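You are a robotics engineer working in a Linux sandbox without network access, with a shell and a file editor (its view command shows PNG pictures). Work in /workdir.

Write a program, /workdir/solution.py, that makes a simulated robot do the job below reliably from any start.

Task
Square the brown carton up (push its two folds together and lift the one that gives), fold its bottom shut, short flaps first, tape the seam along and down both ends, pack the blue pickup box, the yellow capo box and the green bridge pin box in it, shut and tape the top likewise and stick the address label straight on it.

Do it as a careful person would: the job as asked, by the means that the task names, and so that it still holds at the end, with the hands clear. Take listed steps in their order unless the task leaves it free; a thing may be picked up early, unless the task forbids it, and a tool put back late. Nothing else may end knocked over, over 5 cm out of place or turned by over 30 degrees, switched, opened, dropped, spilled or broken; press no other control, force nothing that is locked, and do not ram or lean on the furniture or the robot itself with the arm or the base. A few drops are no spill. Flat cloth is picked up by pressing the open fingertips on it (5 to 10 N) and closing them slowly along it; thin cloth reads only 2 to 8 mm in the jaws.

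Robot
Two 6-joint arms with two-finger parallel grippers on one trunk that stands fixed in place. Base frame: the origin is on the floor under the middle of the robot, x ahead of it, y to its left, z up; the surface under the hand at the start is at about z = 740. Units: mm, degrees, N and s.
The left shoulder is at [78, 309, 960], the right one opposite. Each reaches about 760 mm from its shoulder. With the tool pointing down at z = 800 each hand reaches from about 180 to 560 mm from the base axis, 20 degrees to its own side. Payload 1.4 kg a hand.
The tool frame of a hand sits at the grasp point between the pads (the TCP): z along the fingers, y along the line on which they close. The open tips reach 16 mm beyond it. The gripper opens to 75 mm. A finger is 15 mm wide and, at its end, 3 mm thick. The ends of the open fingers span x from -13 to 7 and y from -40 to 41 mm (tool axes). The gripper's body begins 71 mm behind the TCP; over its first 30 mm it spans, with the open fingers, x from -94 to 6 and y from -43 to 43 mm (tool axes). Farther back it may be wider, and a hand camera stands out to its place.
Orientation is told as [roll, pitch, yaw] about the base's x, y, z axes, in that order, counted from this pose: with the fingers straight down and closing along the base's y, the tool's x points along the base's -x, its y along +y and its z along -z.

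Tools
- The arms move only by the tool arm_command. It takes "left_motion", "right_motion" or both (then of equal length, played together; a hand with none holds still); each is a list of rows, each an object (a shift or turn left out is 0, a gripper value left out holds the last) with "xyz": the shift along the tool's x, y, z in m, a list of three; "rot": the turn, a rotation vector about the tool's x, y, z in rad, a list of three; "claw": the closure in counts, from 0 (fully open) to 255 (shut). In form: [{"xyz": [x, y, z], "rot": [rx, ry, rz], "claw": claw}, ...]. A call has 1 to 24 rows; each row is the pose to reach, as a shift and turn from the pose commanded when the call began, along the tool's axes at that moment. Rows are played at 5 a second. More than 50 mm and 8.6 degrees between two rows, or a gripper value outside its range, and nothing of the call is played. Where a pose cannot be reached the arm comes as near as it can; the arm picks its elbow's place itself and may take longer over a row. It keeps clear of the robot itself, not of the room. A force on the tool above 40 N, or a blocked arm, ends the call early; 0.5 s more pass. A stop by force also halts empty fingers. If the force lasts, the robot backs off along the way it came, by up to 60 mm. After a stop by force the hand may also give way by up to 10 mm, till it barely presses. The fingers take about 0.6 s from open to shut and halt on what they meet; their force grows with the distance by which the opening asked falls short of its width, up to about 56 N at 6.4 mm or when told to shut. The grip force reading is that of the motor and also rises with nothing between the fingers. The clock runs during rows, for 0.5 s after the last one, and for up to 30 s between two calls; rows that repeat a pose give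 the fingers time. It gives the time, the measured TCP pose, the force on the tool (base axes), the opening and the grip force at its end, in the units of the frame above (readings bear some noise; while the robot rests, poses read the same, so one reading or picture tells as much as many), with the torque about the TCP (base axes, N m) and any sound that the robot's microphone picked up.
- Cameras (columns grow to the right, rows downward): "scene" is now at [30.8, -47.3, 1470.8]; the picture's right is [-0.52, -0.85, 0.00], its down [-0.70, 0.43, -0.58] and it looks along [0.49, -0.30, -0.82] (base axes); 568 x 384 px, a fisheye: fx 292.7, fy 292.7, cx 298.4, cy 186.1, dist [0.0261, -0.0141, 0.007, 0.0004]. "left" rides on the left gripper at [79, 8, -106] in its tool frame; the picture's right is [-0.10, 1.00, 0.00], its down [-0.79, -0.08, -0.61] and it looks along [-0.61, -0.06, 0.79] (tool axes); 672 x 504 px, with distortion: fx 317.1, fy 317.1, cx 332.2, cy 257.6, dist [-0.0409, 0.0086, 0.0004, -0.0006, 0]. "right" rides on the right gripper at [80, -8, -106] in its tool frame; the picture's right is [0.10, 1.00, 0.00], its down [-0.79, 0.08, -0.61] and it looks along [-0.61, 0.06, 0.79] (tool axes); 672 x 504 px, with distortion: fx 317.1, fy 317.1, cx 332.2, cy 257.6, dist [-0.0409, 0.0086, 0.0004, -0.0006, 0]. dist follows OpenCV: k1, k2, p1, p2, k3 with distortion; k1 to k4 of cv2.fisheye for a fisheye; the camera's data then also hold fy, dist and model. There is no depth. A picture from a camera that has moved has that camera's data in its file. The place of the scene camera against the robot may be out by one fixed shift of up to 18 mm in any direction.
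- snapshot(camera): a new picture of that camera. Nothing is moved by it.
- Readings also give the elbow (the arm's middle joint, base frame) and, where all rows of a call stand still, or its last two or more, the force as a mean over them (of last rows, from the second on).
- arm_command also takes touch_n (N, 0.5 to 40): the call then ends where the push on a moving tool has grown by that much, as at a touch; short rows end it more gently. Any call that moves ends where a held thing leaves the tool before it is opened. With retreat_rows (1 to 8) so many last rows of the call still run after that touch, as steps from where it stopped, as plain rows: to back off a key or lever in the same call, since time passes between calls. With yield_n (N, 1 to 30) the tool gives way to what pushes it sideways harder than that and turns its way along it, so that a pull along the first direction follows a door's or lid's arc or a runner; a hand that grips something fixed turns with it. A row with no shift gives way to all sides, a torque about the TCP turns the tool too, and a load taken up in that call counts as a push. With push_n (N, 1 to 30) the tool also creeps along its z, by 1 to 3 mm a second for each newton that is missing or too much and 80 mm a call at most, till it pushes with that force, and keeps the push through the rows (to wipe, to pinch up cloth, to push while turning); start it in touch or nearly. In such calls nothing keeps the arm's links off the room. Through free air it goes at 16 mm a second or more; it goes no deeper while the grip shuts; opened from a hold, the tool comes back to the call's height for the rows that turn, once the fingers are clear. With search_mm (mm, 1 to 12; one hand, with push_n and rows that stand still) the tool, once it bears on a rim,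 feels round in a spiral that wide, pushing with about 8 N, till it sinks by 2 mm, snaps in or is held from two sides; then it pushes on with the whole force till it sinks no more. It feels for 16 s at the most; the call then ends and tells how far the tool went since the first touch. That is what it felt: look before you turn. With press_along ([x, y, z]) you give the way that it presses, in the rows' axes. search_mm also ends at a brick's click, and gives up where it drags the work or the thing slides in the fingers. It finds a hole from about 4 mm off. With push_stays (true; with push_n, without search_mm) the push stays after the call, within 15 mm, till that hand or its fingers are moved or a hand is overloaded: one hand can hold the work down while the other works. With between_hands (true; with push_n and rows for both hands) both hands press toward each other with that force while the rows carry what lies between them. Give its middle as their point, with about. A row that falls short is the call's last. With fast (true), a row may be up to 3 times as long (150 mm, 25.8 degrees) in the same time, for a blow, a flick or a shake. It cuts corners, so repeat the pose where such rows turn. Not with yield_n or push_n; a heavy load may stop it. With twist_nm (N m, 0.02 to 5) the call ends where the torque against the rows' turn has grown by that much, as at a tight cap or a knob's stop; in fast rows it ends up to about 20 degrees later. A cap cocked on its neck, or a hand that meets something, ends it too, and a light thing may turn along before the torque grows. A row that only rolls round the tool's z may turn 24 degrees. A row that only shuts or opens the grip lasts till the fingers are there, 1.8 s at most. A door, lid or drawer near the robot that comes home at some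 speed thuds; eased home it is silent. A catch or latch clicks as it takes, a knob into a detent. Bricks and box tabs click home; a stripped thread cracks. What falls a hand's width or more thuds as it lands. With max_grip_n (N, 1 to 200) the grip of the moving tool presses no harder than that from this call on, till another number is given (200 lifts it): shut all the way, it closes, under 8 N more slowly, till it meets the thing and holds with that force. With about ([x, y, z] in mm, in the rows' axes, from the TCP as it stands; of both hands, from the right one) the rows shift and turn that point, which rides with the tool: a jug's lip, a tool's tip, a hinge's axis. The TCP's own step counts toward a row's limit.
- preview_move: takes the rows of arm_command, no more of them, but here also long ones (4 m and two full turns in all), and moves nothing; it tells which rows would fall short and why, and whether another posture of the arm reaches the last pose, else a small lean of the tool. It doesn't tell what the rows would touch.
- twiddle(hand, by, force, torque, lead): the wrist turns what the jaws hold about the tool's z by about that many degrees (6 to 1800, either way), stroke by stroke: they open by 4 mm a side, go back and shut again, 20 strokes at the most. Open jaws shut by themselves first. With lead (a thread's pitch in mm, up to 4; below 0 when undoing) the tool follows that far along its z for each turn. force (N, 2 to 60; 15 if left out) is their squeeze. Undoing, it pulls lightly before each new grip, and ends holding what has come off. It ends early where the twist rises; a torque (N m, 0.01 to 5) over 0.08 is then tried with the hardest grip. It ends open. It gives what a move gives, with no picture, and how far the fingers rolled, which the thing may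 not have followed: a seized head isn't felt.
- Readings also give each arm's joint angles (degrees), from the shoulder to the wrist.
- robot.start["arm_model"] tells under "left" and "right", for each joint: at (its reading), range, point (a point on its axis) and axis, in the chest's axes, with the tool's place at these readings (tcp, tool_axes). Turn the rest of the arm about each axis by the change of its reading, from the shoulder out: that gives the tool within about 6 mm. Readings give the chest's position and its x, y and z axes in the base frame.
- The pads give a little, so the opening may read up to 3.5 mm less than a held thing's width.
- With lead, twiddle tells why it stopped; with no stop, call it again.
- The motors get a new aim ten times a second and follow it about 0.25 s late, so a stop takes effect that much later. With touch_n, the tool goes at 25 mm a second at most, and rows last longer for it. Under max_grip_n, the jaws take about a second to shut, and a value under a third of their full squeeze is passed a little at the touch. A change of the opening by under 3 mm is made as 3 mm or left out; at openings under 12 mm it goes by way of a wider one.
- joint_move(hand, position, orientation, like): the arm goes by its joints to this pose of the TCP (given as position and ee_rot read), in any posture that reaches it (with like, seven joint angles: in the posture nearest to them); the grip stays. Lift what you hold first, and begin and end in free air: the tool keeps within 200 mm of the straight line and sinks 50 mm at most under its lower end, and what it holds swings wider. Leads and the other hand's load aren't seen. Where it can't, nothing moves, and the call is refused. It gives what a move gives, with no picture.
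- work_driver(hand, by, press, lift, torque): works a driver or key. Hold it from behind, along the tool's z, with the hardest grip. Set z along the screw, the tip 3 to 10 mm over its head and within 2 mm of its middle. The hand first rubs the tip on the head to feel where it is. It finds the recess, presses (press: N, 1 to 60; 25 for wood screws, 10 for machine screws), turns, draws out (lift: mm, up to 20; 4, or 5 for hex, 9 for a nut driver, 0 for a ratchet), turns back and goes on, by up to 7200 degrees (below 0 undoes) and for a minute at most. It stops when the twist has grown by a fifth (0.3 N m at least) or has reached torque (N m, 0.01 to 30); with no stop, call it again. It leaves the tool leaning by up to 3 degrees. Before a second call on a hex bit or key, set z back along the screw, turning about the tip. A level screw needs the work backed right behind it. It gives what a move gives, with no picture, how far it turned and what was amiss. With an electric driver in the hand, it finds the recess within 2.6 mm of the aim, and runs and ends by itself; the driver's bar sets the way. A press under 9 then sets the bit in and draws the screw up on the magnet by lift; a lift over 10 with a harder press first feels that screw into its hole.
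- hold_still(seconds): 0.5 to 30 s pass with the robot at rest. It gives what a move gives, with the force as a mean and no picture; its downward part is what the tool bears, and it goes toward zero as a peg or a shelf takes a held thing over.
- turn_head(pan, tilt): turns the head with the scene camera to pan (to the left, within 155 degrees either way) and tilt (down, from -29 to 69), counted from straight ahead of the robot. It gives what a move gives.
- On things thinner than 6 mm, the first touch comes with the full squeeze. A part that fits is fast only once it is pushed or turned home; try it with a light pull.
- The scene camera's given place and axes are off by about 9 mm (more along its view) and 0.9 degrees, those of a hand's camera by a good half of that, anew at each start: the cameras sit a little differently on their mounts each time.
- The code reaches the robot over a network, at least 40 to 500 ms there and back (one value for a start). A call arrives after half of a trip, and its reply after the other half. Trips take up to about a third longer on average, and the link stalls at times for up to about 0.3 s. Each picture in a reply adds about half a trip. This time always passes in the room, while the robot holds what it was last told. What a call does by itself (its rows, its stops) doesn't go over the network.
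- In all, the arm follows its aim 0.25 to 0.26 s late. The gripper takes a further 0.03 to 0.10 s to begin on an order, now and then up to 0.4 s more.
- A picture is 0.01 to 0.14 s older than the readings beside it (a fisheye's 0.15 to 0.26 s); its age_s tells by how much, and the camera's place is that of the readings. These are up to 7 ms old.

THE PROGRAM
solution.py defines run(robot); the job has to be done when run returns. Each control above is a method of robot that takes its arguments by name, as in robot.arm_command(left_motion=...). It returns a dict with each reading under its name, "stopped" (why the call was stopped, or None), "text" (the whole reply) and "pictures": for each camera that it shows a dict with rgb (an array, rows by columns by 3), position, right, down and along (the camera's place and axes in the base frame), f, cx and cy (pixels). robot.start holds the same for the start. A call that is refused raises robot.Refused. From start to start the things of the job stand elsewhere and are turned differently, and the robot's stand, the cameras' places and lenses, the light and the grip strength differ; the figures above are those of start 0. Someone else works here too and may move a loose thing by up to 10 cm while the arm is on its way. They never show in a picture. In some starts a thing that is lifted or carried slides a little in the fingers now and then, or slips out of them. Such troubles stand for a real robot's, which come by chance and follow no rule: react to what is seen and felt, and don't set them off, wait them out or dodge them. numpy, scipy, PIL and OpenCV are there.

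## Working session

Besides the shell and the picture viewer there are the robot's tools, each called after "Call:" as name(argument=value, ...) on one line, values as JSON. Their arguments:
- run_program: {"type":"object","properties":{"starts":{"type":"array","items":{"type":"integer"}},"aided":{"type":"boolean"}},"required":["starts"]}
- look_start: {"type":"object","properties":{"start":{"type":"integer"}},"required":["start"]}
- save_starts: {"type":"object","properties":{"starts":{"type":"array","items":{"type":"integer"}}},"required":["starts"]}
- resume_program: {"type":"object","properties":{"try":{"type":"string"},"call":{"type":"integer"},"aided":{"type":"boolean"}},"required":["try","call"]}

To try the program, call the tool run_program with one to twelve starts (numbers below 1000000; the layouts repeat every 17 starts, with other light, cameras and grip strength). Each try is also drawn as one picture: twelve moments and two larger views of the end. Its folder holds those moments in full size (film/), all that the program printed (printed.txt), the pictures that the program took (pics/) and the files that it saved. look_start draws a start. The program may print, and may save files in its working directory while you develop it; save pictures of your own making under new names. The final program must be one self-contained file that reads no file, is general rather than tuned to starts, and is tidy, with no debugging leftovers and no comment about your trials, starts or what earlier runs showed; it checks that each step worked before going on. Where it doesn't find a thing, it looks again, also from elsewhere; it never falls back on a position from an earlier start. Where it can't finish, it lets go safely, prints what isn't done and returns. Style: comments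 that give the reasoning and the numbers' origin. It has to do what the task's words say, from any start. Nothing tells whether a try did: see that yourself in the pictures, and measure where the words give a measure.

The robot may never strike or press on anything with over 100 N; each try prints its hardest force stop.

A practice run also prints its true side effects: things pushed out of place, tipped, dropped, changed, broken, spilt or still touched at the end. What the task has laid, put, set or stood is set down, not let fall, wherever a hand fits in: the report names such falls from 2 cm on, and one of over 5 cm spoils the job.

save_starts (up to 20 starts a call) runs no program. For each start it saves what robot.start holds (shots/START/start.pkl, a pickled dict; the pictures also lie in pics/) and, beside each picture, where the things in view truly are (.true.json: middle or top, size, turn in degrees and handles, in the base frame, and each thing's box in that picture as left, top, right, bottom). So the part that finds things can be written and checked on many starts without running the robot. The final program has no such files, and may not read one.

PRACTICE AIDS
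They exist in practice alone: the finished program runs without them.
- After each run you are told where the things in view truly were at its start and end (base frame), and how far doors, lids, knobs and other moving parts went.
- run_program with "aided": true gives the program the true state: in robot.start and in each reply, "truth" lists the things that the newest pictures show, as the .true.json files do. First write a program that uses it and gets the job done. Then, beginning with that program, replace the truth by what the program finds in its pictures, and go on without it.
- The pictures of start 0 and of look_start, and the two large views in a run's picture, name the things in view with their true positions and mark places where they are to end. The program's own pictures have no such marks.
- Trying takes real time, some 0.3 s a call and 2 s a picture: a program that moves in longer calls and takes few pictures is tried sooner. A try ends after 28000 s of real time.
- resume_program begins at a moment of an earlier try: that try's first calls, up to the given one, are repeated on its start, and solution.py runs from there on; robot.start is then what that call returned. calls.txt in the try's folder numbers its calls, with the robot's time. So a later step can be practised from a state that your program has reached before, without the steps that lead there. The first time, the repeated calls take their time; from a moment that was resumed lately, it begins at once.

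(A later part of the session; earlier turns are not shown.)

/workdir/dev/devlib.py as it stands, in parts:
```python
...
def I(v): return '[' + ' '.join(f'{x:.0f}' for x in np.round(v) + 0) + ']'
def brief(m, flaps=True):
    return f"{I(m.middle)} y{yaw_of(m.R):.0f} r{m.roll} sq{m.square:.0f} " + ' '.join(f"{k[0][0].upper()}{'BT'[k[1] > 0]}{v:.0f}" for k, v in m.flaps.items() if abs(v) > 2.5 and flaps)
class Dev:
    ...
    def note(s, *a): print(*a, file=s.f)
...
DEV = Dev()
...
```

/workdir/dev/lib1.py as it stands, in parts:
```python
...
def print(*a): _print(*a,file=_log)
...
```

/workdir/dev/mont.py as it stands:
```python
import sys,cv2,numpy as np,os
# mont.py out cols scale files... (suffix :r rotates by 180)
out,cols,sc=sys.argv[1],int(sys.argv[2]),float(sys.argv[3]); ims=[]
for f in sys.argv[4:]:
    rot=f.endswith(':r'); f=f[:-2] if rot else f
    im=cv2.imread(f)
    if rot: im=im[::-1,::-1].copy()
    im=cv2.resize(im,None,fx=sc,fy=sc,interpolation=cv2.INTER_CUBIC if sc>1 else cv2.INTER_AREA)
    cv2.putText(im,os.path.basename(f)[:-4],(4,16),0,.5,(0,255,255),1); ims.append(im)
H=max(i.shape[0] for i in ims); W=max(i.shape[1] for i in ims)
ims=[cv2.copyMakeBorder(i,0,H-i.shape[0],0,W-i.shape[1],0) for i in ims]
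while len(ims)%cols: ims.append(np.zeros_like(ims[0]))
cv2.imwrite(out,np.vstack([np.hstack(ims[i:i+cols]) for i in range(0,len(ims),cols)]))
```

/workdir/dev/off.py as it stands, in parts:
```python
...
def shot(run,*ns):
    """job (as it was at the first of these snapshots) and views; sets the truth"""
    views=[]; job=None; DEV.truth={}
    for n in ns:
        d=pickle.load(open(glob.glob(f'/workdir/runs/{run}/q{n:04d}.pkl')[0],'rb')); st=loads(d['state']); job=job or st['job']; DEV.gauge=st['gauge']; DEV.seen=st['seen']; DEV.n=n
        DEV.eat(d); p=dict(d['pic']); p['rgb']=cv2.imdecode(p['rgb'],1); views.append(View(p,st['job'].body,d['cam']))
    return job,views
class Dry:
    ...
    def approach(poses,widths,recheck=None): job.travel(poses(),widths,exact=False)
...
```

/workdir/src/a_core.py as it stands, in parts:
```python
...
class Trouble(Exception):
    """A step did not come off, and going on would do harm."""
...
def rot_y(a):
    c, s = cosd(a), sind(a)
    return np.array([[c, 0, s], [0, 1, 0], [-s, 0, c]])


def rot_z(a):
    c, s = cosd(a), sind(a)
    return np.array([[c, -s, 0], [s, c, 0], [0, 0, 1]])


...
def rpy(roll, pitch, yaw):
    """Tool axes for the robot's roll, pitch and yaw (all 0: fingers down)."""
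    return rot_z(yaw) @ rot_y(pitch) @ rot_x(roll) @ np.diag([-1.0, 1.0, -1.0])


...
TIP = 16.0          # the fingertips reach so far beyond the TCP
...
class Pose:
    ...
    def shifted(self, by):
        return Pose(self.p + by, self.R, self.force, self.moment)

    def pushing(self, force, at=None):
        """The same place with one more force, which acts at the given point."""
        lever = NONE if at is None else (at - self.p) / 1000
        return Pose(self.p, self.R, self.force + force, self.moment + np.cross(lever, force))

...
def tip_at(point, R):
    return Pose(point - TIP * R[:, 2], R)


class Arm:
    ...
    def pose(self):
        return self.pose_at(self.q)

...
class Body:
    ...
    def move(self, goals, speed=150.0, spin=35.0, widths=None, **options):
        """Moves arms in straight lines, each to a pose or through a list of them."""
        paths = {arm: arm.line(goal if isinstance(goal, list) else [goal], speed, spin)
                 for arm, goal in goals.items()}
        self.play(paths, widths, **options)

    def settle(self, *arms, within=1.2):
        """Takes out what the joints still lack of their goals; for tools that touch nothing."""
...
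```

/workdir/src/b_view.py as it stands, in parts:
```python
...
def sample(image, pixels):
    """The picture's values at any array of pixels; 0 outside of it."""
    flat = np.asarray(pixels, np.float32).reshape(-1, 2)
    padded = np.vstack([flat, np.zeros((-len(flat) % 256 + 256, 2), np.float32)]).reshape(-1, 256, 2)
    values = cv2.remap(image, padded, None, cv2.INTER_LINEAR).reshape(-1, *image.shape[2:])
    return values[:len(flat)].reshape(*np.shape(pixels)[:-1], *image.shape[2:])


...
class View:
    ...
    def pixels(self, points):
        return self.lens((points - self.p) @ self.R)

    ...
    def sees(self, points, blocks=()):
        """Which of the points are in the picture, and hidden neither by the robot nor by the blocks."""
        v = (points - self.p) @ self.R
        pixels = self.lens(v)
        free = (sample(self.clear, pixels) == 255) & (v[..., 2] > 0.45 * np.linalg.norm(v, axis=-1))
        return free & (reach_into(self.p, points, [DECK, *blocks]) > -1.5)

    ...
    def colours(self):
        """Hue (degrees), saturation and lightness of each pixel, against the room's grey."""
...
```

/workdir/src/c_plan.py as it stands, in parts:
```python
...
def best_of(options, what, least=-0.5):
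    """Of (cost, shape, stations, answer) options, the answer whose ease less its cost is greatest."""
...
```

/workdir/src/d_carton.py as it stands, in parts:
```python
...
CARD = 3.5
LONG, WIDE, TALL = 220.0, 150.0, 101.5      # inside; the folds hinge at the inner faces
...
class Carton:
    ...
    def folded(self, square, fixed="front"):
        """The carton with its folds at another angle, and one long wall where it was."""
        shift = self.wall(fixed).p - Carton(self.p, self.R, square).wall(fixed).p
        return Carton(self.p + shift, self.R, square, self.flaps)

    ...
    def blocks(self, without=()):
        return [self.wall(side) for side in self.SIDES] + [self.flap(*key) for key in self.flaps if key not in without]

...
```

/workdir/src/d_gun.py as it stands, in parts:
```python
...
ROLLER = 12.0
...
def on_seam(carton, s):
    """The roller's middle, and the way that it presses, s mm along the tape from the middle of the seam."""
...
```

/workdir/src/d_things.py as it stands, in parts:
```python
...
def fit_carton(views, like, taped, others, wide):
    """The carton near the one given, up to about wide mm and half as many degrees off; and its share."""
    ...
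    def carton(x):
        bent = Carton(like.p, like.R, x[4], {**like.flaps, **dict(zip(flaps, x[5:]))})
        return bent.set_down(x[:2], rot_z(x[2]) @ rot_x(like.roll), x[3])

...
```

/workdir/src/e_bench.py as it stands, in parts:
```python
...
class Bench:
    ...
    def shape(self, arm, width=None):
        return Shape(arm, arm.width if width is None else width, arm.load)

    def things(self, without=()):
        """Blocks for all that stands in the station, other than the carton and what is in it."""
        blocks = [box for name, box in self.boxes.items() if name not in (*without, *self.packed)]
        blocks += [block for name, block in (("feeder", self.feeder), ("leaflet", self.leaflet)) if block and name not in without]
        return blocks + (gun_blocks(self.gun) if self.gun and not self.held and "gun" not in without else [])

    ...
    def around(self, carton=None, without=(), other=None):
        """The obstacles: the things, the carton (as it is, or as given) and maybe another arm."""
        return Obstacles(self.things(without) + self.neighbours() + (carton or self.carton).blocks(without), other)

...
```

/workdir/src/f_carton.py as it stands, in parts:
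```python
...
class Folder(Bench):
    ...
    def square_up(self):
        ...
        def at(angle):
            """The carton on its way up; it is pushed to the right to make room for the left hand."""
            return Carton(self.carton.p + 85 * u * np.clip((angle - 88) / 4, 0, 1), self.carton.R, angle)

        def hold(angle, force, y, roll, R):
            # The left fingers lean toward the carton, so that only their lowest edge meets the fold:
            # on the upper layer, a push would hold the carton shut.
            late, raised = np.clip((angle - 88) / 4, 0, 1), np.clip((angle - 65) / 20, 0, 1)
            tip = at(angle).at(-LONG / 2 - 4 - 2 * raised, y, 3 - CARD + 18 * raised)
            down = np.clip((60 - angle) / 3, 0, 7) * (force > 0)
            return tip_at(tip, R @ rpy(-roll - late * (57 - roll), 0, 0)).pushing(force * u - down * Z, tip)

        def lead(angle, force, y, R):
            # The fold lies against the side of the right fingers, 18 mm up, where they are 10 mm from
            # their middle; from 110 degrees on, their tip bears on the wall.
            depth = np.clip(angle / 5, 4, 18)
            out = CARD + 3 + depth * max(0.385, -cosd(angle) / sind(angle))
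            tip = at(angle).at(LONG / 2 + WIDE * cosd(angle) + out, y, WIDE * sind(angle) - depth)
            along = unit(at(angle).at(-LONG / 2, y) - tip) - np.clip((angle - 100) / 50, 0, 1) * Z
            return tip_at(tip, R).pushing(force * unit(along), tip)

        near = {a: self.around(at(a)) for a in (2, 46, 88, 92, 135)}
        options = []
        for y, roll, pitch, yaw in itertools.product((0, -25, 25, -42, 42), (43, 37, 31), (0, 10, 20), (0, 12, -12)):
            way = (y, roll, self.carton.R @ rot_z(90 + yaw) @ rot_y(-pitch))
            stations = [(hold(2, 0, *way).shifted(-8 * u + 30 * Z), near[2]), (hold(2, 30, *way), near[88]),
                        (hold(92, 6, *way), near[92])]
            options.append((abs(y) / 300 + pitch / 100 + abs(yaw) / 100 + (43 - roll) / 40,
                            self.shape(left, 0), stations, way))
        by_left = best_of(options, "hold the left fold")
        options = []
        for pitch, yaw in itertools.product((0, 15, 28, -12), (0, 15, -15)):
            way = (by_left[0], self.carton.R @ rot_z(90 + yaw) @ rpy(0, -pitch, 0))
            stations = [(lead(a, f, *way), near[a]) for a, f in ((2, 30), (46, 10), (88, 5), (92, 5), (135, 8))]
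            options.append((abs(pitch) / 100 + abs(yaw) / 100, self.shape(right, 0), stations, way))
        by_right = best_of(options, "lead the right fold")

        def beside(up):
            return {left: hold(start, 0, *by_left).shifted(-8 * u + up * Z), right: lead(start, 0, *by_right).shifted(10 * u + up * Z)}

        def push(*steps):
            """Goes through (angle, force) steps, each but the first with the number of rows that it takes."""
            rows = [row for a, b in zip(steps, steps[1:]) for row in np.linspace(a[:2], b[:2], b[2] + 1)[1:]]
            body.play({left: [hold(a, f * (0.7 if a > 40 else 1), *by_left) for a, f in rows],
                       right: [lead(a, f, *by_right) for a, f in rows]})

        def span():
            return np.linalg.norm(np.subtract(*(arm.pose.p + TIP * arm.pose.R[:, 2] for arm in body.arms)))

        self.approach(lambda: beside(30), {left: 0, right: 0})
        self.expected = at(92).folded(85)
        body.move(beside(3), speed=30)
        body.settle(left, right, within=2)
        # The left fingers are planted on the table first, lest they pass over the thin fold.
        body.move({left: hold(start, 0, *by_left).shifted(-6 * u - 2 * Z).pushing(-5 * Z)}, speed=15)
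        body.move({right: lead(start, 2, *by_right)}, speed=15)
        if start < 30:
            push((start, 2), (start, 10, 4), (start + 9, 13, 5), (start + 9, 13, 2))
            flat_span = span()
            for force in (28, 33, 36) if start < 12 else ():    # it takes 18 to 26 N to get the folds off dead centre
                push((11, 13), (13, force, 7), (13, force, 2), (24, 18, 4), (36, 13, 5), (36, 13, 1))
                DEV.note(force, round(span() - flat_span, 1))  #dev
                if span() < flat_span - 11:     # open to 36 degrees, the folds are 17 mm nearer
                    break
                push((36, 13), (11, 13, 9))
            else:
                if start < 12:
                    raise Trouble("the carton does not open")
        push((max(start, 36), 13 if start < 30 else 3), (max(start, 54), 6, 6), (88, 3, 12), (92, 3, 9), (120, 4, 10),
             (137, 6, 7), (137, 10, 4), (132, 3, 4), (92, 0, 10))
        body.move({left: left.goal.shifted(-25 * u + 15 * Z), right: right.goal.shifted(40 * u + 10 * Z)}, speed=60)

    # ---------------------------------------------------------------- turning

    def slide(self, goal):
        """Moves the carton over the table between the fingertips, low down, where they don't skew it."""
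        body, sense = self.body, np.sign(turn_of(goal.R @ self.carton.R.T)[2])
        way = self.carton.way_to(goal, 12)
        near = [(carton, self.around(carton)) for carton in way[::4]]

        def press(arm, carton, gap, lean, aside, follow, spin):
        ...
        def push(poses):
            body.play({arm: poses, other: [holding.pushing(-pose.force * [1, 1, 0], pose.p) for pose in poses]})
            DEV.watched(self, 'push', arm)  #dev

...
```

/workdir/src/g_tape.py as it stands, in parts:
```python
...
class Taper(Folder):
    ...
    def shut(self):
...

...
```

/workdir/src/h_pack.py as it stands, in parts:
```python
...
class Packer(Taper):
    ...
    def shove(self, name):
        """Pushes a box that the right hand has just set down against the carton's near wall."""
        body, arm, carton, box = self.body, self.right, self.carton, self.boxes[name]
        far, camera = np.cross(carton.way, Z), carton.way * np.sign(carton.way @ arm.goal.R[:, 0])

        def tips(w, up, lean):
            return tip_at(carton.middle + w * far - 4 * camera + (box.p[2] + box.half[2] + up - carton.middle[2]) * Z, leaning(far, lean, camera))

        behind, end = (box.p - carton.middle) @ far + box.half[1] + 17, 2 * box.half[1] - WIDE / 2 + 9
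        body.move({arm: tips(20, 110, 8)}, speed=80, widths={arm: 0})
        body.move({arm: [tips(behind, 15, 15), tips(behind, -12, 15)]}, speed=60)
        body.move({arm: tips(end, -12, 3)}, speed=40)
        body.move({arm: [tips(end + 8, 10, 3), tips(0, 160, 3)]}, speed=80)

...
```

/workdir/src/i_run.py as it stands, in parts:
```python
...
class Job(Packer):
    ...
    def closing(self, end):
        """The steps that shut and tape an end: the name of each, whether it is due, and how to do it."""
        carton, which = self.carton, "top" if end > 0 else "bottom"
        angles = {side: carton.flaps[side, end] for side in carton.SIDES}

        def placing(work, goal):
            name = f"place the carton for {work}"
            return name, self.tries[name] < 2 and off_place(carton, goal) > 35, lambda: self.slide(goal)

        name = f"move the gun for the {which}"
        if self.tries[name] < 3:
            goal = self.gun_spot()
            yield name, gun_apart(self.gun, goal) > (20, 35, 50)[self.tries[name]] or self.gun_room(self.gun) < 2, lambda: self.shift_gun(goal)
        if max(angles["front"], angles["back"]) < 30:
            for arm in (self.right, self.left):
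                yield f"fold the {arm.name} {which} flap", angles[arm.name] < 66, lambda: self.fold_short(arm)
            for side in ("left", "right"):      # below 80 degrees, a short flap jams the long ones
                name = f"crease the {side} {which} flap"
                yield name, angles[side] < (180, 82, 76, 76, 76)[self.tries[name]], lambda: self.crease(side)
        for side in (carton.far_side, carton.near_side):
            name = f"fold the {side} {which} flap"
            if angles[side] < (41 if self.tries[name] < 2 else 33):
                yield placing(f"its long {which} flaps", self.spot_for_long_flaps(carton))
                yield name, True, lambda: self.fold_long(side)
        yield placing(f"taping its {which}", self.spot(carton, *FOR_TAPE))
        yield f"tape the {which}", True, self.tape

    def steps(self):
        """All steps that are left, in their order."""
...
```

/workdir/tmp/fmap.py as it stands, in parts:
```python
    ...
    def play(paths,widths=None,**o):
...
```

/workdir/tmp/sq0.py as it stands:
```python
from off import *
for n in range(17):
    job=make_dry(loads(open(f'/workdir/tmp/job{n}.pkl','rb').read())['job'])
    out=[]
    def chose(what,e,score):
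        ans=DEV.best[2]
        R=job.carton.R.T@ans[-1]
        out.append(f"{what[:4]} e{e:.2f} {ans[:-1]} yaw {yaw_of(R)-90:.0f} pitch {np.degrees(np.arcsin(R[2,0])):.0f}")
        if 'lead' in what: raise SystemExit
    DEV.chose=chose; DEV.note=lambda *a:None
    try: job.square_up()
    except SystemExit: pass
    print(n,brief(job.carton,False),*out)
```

View /workdir/tmp/m.png

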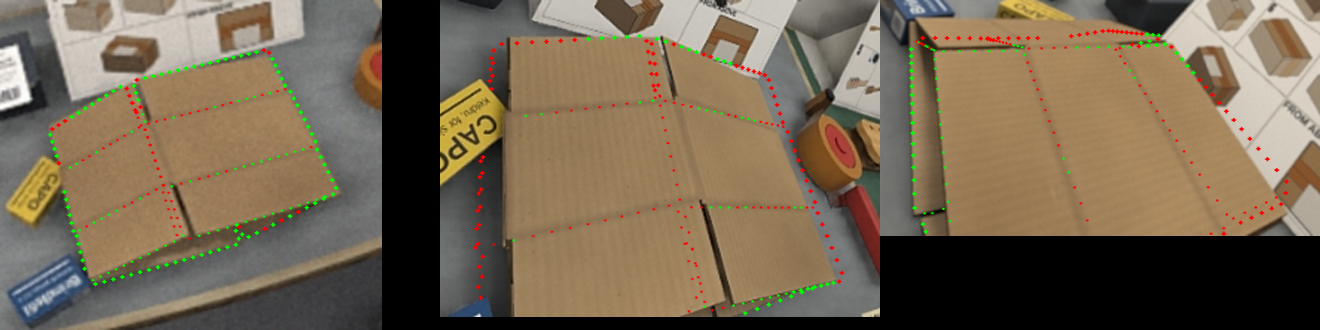

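```bash
cd /workdir && python3 - <<'E'
import re
p='src/f_carton.py'; s=open(p).read()
a=s.index("        def hold(angle, force, y, roll, R):"); b=s.index("        def lead(angle, force, y, R):")
s=s[:a]+'''        def hold(angle, force, y, roll, R):
            # The flat carton opens only if it is pushed below the hinge of its left fold, 3.5 mm above the table.
            # So the jaws are open at first, and just the thin end of the lower finger meets the fold.
            R = R @ rpy(-np.interp(angle, (88, 92), (roll, 57)), 0, 0)
            out, up = (np.interp(angle, (70, 88), span) for span in ((0, 6), (0, 25)))
            edge = at(angle).at(-LONG / 2 - 2 - out, y, up - CARD / 2)
            down = np.interp(angle, (55, 70), (7, 0)) * (force > 0)     # planted on the table, it stands firm
            return tip_at(edge + jaws(angle) / 2 * np.sign(R[2, 1]) * R[:, 1], R).pushing(force * u - down * Z, edge)

        def jaws(angle):
            return 60 * (angle < 21)        # from there on, the upper finger would be in the wall's way

'''+s[b:]
a=s.index("        near = {a: self.around(at(a)) for a in (2, 46, 88, 92, 135)}"); b=s.index("        options = []\n        for pitch, yaw in itertools.product((0, 15, 28, -12)")
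s=s[:a]+'''        near = {a: self.around(at(a)) for a in (2, 46, 88, 92, 135)}
        options = []
        for y, roll, pitch, yaw in itertools.product((0, -25, 25, -42, 42), (30, 35, 26), (0, 8, 16), (0, 12, -12)):
            way = (y, roll, self.carton.R @ rot_z(90 + yaw) @ rot_y(-pitch))
            stations = [(hold(22, 0, *way).shifted(-8 * u), near[2]), (hold(46, 30, *way), near[88]), (hold(92, 6, *way), near[92])]
            options.append((abs(y) / 300 + (pitch / 20) ** 2 + abs(yaw) / 100 + abs(roll - 30) / 40, self.shape(left, 0), stations, way))
        by_left = best_of(options, "hold the left fold")
'''+s[b:]
a=s.index("        def push(*steps):"); b=s.index("    # ---------------------------------------------------------------- turning")
s=s[:a]+'''        def push(*steps):
            """Goes through (angle, force) steps, each but the first with the number of rows that it takes."""
            rows = [row for a, b in zip(steps, steps[1:]) for row in np.linspace(a[:2], b[:2], b[2] + 1)[1:]]
            body.play({left: [hold(a, f, *by_left) for a, f in rows], right: [lead(a, f, *by_right) for a, f in rows]},
                      {left: jaws(steps[-1][0])})

        def span():
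            return np.linalg.norm(right.pose.p + TIP * right.pose.R[:, 2] - self.carton.at(-LONG / 2, by_left[0]))

        self.approach(lambda: beside(30), {left: jaws(start), right: 0})
        self.expected = at(92).folded(85)
        body.move(beside(3), speed=30)
        body.settle(left, right, within=2)
        # The left finger comes down on the table first, lest it pass over the thin fold.
        body.move({left: hold(min(start, 50), 0, *by_left).shifted(-4 * u - 2 * Z).pushing(-5 * Z)}, speed=15)
        body.move({right: lead(start, 2, *by_right)}, speed=15)
        if start < 12:
            push((start, 2), (start, 10, 4), (11, 13, 5), (11, 13, 2))
            flat_span = span()
            for force in (26, 31, 35):      # it takes 18 N or more to get the folds off dead centre
                push((11, 13), (13, force, 7), (13, force, 2), (20, 20, 3))
                DEV.note('   ', force, round(span() - flat_span, 1))  #dev
                push((22, 18), (22, 18, 3), (36, 13, 5), (36, 13, 1))
                DEV.note('   ', force, round(span() - flat_span, 1))  #dev
                if span() < flat_span - 10:     # open to 36 degrees, the folds are 17 mm nearer
                    break
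                push((36, 13), (22, 13, 5))
                push((20, 13), (20, 13, 3), (11, 13, 4))
            else:
                raise Trouble("the carton does not open")
            push((36, 13), (54, 6, 6), (88, 3, 12), (88, 3, 2))
        else:
            push((max(start, 22), 2), (max(start, 22), 6, 3), (max(start, 54), 5, 8), (88, 3, 12), (88, 3, 2))
        body.settle(left, within=6)     # on the table, the fingertip would jam as it pushes on
        push((88, 3), (92, 3, 9), (120, 4, 10), (137, 5, 7), (137, 8, 4), (132, 3, 4), (92, 0, 10))
        body.move({left: left.goal.shifted(-25 * u + 15 * Z), right: right.goal.shifted(40 * u + 10 * Z)}, speed=60)

'''+s[b:]
open(p,'w').write(s)

p='src/i_run.py'; s=open(p).read()
s=s.replace("if angles[side] < (41 if self.tries[name] < 2 else 33):","if angles[side] < (41, 35, 30, 30, 30)[self.tries[name]]:")
open(p,'w').write(s)

p='src/h_pack.py'; s=open(p).read()
s=s.replace('''        body.move({arm: tips(end, -12, 3)}, speed=40)
''','''        body.move({arm: tips(end, -12, 3).pushing(-0.7 * far)}, speed=40)
        body.settle(arm, within=3)
''')
open(p,'w').write(s)
E
dev/py tmp/sq0.py
```

```text
0 [340 -217 748] y-73 r0 sq2  hold e0.62 (25, 35) yaw 0 pitch 0 lead e0.93 (25,) yaw -180 pitch 0
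1 [358 -283 747] y-93 r0 sq2  hold e0.62 (0, 35) yaw 0 pitch 0 lead e-0.48 (0,) yaw -165 pitch -15
2 [421 -169 748] y-89 r0 sq2  hold e0.62 (-25, 35) yaw 0 pitch 0 lead e0.93 (-25,) yaw -180 pitch 0
3 [374 -162 747] y-76 r0 sq2  hold e0.62 (-25, 35) yaw 0 pitch 0 lead e0.83 (-25,) yaw -180 pitch 0
4 [367 -97 748] y-89 r0 sq2  hold e-0.00 (0, 30) yaw 0 pitch 0 lead e0.93 (0,) yaw -180 pitch 0
5 [355 -88 748] y-80 r0 sq2  hold e0.62 (25, 35) yaw 0 pitch 0 lead e0.93 (25,) yaw -180 pitch 0
6 [496 -182 748] y-91 r0 sq3  hold e0.62 (-25, 35) yaw 0 pitch 0 lead e0.93 (-25,) yaw -180 pitch 0
7 [530 -249 747] y-90 r0 sq1  hold e0.62 (-42, 35) yaw 0 pitch 0 lead e0.80 (-42,) yaw -180 pitch 0
8 [325 -312 749] y-78 r0 sq2  hold e0.62 (0, 35) yaw 0 pitch 0 lead e0.93 (0,) yaw -180 pitch 0
9 [292 -270 748] y-92 r0 sq3  hold e0.62 (0, 35) yaw 0 pitch 0 lead e0.48 (0,) yaw -165 pitch 0Traceback (most recent call last):
  File "/workdir/tmp/sq0.py", line 11, in <module>
    try: job.square_up()
         ~~~~~~~~~~~~~^^
  File "<string>", line 1613, in square_up
  File "<string>", line 795, in best_of
off.Unreachable: no way to hold the left fold
```

```bash
cd /workdir && python3 - <<'E'
p='src/f_carton.py'; s=open(p).read()
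s=s.replace('''            edge = at(angle).at(-LONG / 2 - 2 - out, y, up - CARD / 2)
''','''            edge = at(angle).at(-LONG / 2 - 2 - out - 7.5 * abs(u @ R[:, 0]), y, up - CARD / 2 + 7.5 * abs(R[2, 0]))
''')
s=s.replace('''itertools.product((0, -25, 25, -42, 42), (30, 35, 26), (0, 8, 16), (0, 12, -12)):''','''itertools.product((0, -25, 25, -42, 42), (30, 35, 42, 50), (0, 8, 16, 24), (0, 12, -12, 25, 38)):''')
s=s.replace('''            options.append((abs(y) / 300 + (pitch / 20) ** 2 + abs(yaw) / 100 + abs(roll - 30) / 40, self.shape(left, 0), stations, way))
''','''            # Pitched, the finger's end must lead with its lower corner.
            cost = abs(y) / 300 + pitch / (100 if yaw > 0 else 20) + abs(yaw) / 100 + abs(roll - 35) / 40
            options.append((cost, shape, stations, way))
''')
s=s.replace('''        options = []
        for y, roll, pitch, yaw in''','''        shape, options = self.shape(left, 0), []
        for y, roll, pitch, yaw in''')
open(p,'w').write(s)
E
sed -i 's/        if .lead. in what: raise SystemExit/        if e<0.3: shape,st,_=DEV.best; k=int(np.argmin([ease(shape,[x]) for x in st])); out.append(f"st{k} "+why(st[k][1],shape,st[k][0]))\n&/' tmp/sq0.py; dev/py tmp/sq0.py
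```

```text
0 [340 -217 748] y-73 r0 sq2  hold e0.62 (25, 35) yaw 0 pitch 0 lead e0.93 (25,) yaw -180 pitch 0
1 [358 -283 747] y-93 r0 sq2  hold e0.91 (0, 42) yaw 0 pitch 0 lead e-0.48 (0,) yaw -165 pitch -15 st0 room 52 q[-32 30 120 18 81 -42] gap -6 to 9 [379 -535 771] by [-20 -20 -27 0]
2 [421 -169 748] y-89 r0 sq2  hold e0.91 (-42, 42) yaw 0 pitch 0 lead e0.93 (-42,) yaw -180 pitch 0
3 [374 -162 747] y-76 r0 sq2  hold e0.62 (-25, 35) yaw 0 pitch 0 lead e0.83 (-25,) yaw -180 pitch 0
4 [367 -97 748] y-89 r0 sq2  hold e0.81 (42, 50) yaw -12 pitch 0 lead e0.93 (42,) yaw -180 pitch 0
5 [355 -88 748] y-80 r0 sq2  hold e0.62 (25, 35) yaw 0 pitch 0 lead e0.93 (25,) yaw -180 pitch 0
6 [496 -182 748] y-91 r0 sq3  hold e0.91 (-25, 42) yaw 0 pitch 0 lead e0.93 (-25,) yaw -180 pitch 0
7 [530 -249 747] y-90 r0 sq1  hold e0.91 (0, 42) yaw 12 pitch 0 lead e0.52 (0,) yaw -180 pitch -15
8 [325 -312 749] y-78 r0 sq2  hold e0.62 (0, 35) yaw 0 pitch 0 lead e0.93 (0,) yaw -180 pitch 0
9 [292 -270 748] y-92 r0 sq3  hold e0.91 (0, 42) yaw 0 pitch 0 lead e0.48 (0,) yaw -165 pitch 0
10 [505 -233 748] y-113 r0 sq3  hold e0.01 (-42, 35) yaw 38 pitch 8 st1 room 31 q[24 71 51 33 67 46] gap -4 to 25 [500 -30 819] by [7 -33 -62 0] lead e0.93 (-42,) yaw -180 pitch 0
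11 [388 -236 748] y-86 r0 sq2  hold e0.62 (0, 35) yaw 0 pitch 0 lead e0.93 (0,) yaw -180 pitch 0
12 [445 -143 748] y-80 r0 sq2  hold e0.61 (-42, 35) yaw 12 pitch 0 lead e0.93 (-42,) yaw -180 pitch 0
13 [404 -229 747] y-91 r0 sq2  hold e0.62 (0, 35) yaw 0 pitch 0 lead e0.93 (0,) yaw -180 pitch 0
14 [348 -257 748] y-90 r0 sq2  hold e0.57 (0, 35) yaw 12 pitch 8 lead e0.93 (0,) yaw -180 pitch 0
15 [461 -198 747] y-87 r0 sq1  hold e0.57 (-25, 35) yaw 12 pitch 8 lead e0.93 (-25,) yaw -180 pitch 0
16 [465 -162 748] y-79 r0 sq2  hold e0.91 (25, 42) yaw 0 pitch 0 lead e0.91 (25,) yaw -180 pitch 0
```

```bash
cd /workdir && ls runs/091_start2/v04[34]*; python3 dev/mont.py tmp/m.png 2 1.0 runs/091_start2/v0441s.jpg runs/091_start2/v0442l.jpg runs/091_start2/v0443r.jpg runs/091_start2/v0445r.jpg
```

```text
runs/091_start2/v0431s.jpg
runs/091_start2/v0432r.jpg
runs/091_start2/v0441s.jpg
runs/091_start2/v0442l.jpg
runs/091_start2/v0443r.jpg
runs/091_start2/v0445r.jpg
runs/091_start2/v0447s.jpg
runs/091_start2/v0448l.jpg
runs/091_start2/v0449r.jpg
```

View /workdir/tmp/m.png

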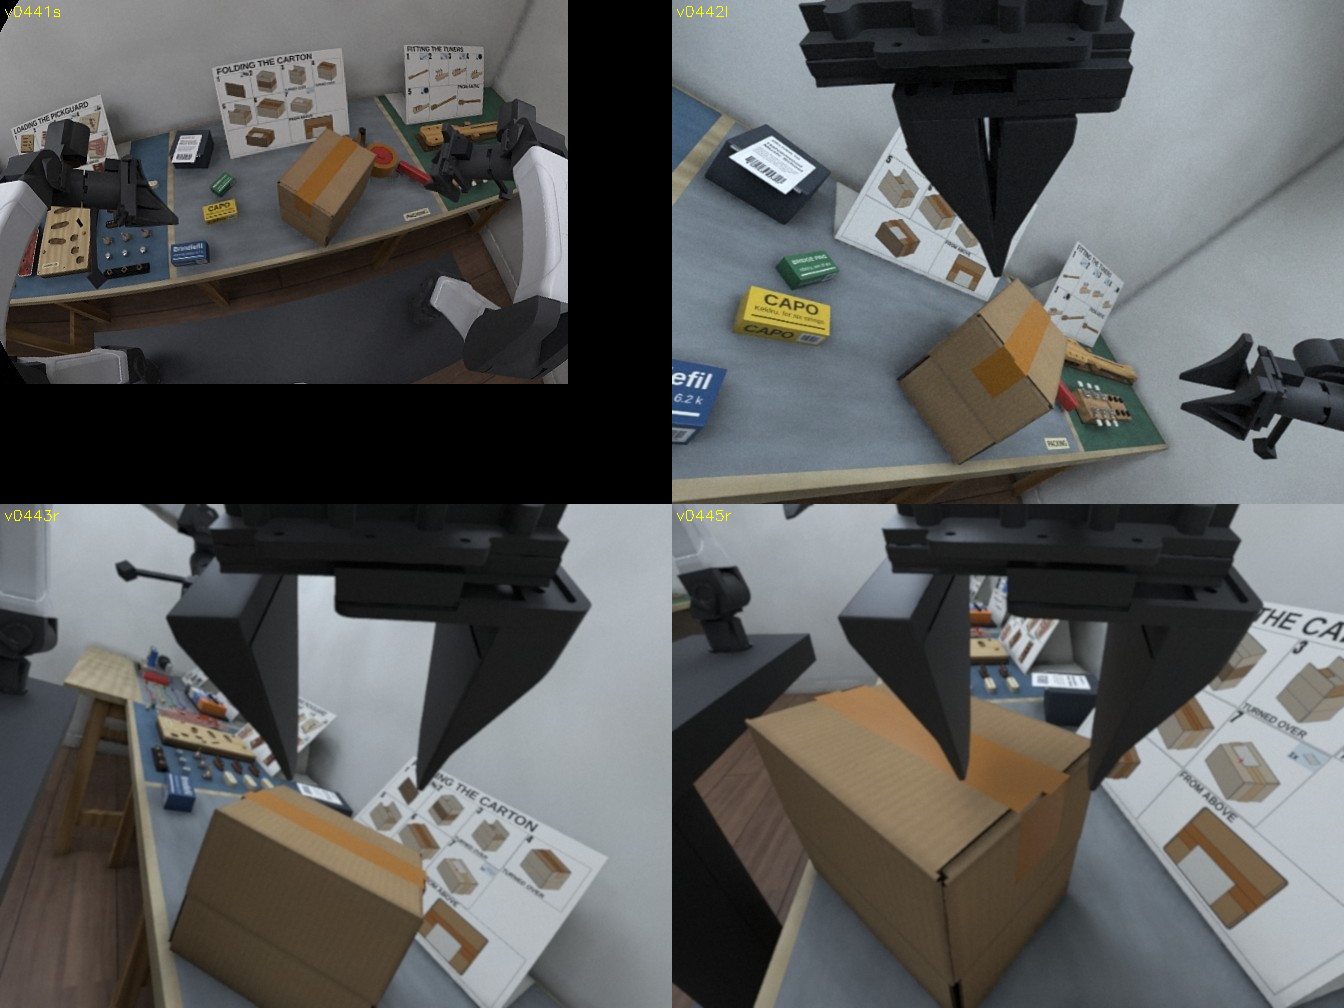

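```bash
cd /workdir && cat > tmp/t2.py <<'E'
from off import *
job,views=shot('091_start2',441,442,443,445)
c=job.shut(); c,s=fit_carton(views,c,{-1},job.things(),6); print(brief(c),s)
edge=LONG/2+CARD+np.pi/2*ROLLER
S=np.r_[np.arange(-edge-70,-edge,7),np.arange(-100,101,40),np.arange(edge+7,edge+71,7)]
print('s    ',I(np.where(abs(S)>edge,abs(S)-edge,S)))
line=np.array([r+(ROLLER-1)*p for r,p in (on_seam(c,s) for s in S)]); far=np.cross(c.way,Z)
for v in views:
    pts=line[:,None]+np.array([-50,-10,10,50])[:,None]*far
    seen=v.sees(pts,c.blocks()+job.things()); sat=sample(v.colours[1].astype(np.float32),v.pixels(pts))
    print(v.name,' '.join(f'{100*(a[1:3].mean()/a[[0,3]].mean()):.0f}' if k.all() else '.' for a,k in zip(sat,seen)), 'card',np.median(sat[:,[0,3]][seen[:,[0,3]]]).round(2))
E
dev/py tmp/t2.py
```

```text
[445 -203 867] y-50 r270 sq88 FB90 RB90 BB90 BT-3 LB90 0.7185354691075515
s     [70 63 56 49 42 35 28 21 14 7 -100 -60 -20 20 60 100 7 14 21 28 35 42 49 56 63 70]
scene . . . . . . . . . . 267 259 259 262 265 273 236 230 227 225 227 220 197 154 116 103 card 0.34
left . . . . . . . . . . 224 213 220 229 236 244 303 292 308 299 301 294 293 138 99 99 card 0.33
right . . . . . . . . . . 209 210 209 206 205 . . . . . . . . . . . card 0.31
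right . . . . . . . . . . 183 . . . . . . . . . . . . . . . card 0.38
```

```bash
cd /workdir && python3 dev/mont.py tmp/m.png 3 0.8 runs/091_start2/v0369r.jpg runs/091_start2/v0374r.jpg runs/091_start2/v0374*s.jpg runs/091_start2/v0373s.jpg
```

```text
[ WARN:0@0.022] global loadsave.cpp:275 findDecoder imread_('runs/091_start2/v0374*s.jpg'): can't open/read file: check file path/integrity
Traceback (most recent call last):
  File "/workdir/dev/mont.py", line 8, in <module>
    im=cv2.resize(im,None,fx=sc,fy=sc,interpolation=cv2.INTER_CUBIC if sc>1 else cv2.INTER_AREA)
cv2.error: OpenCV(4.12.0) /io/opencv/modules/imgproc/src/resize.cpp:4208: error: (-215:Assertion failed) !ssize.empty() in function 'resize'
```

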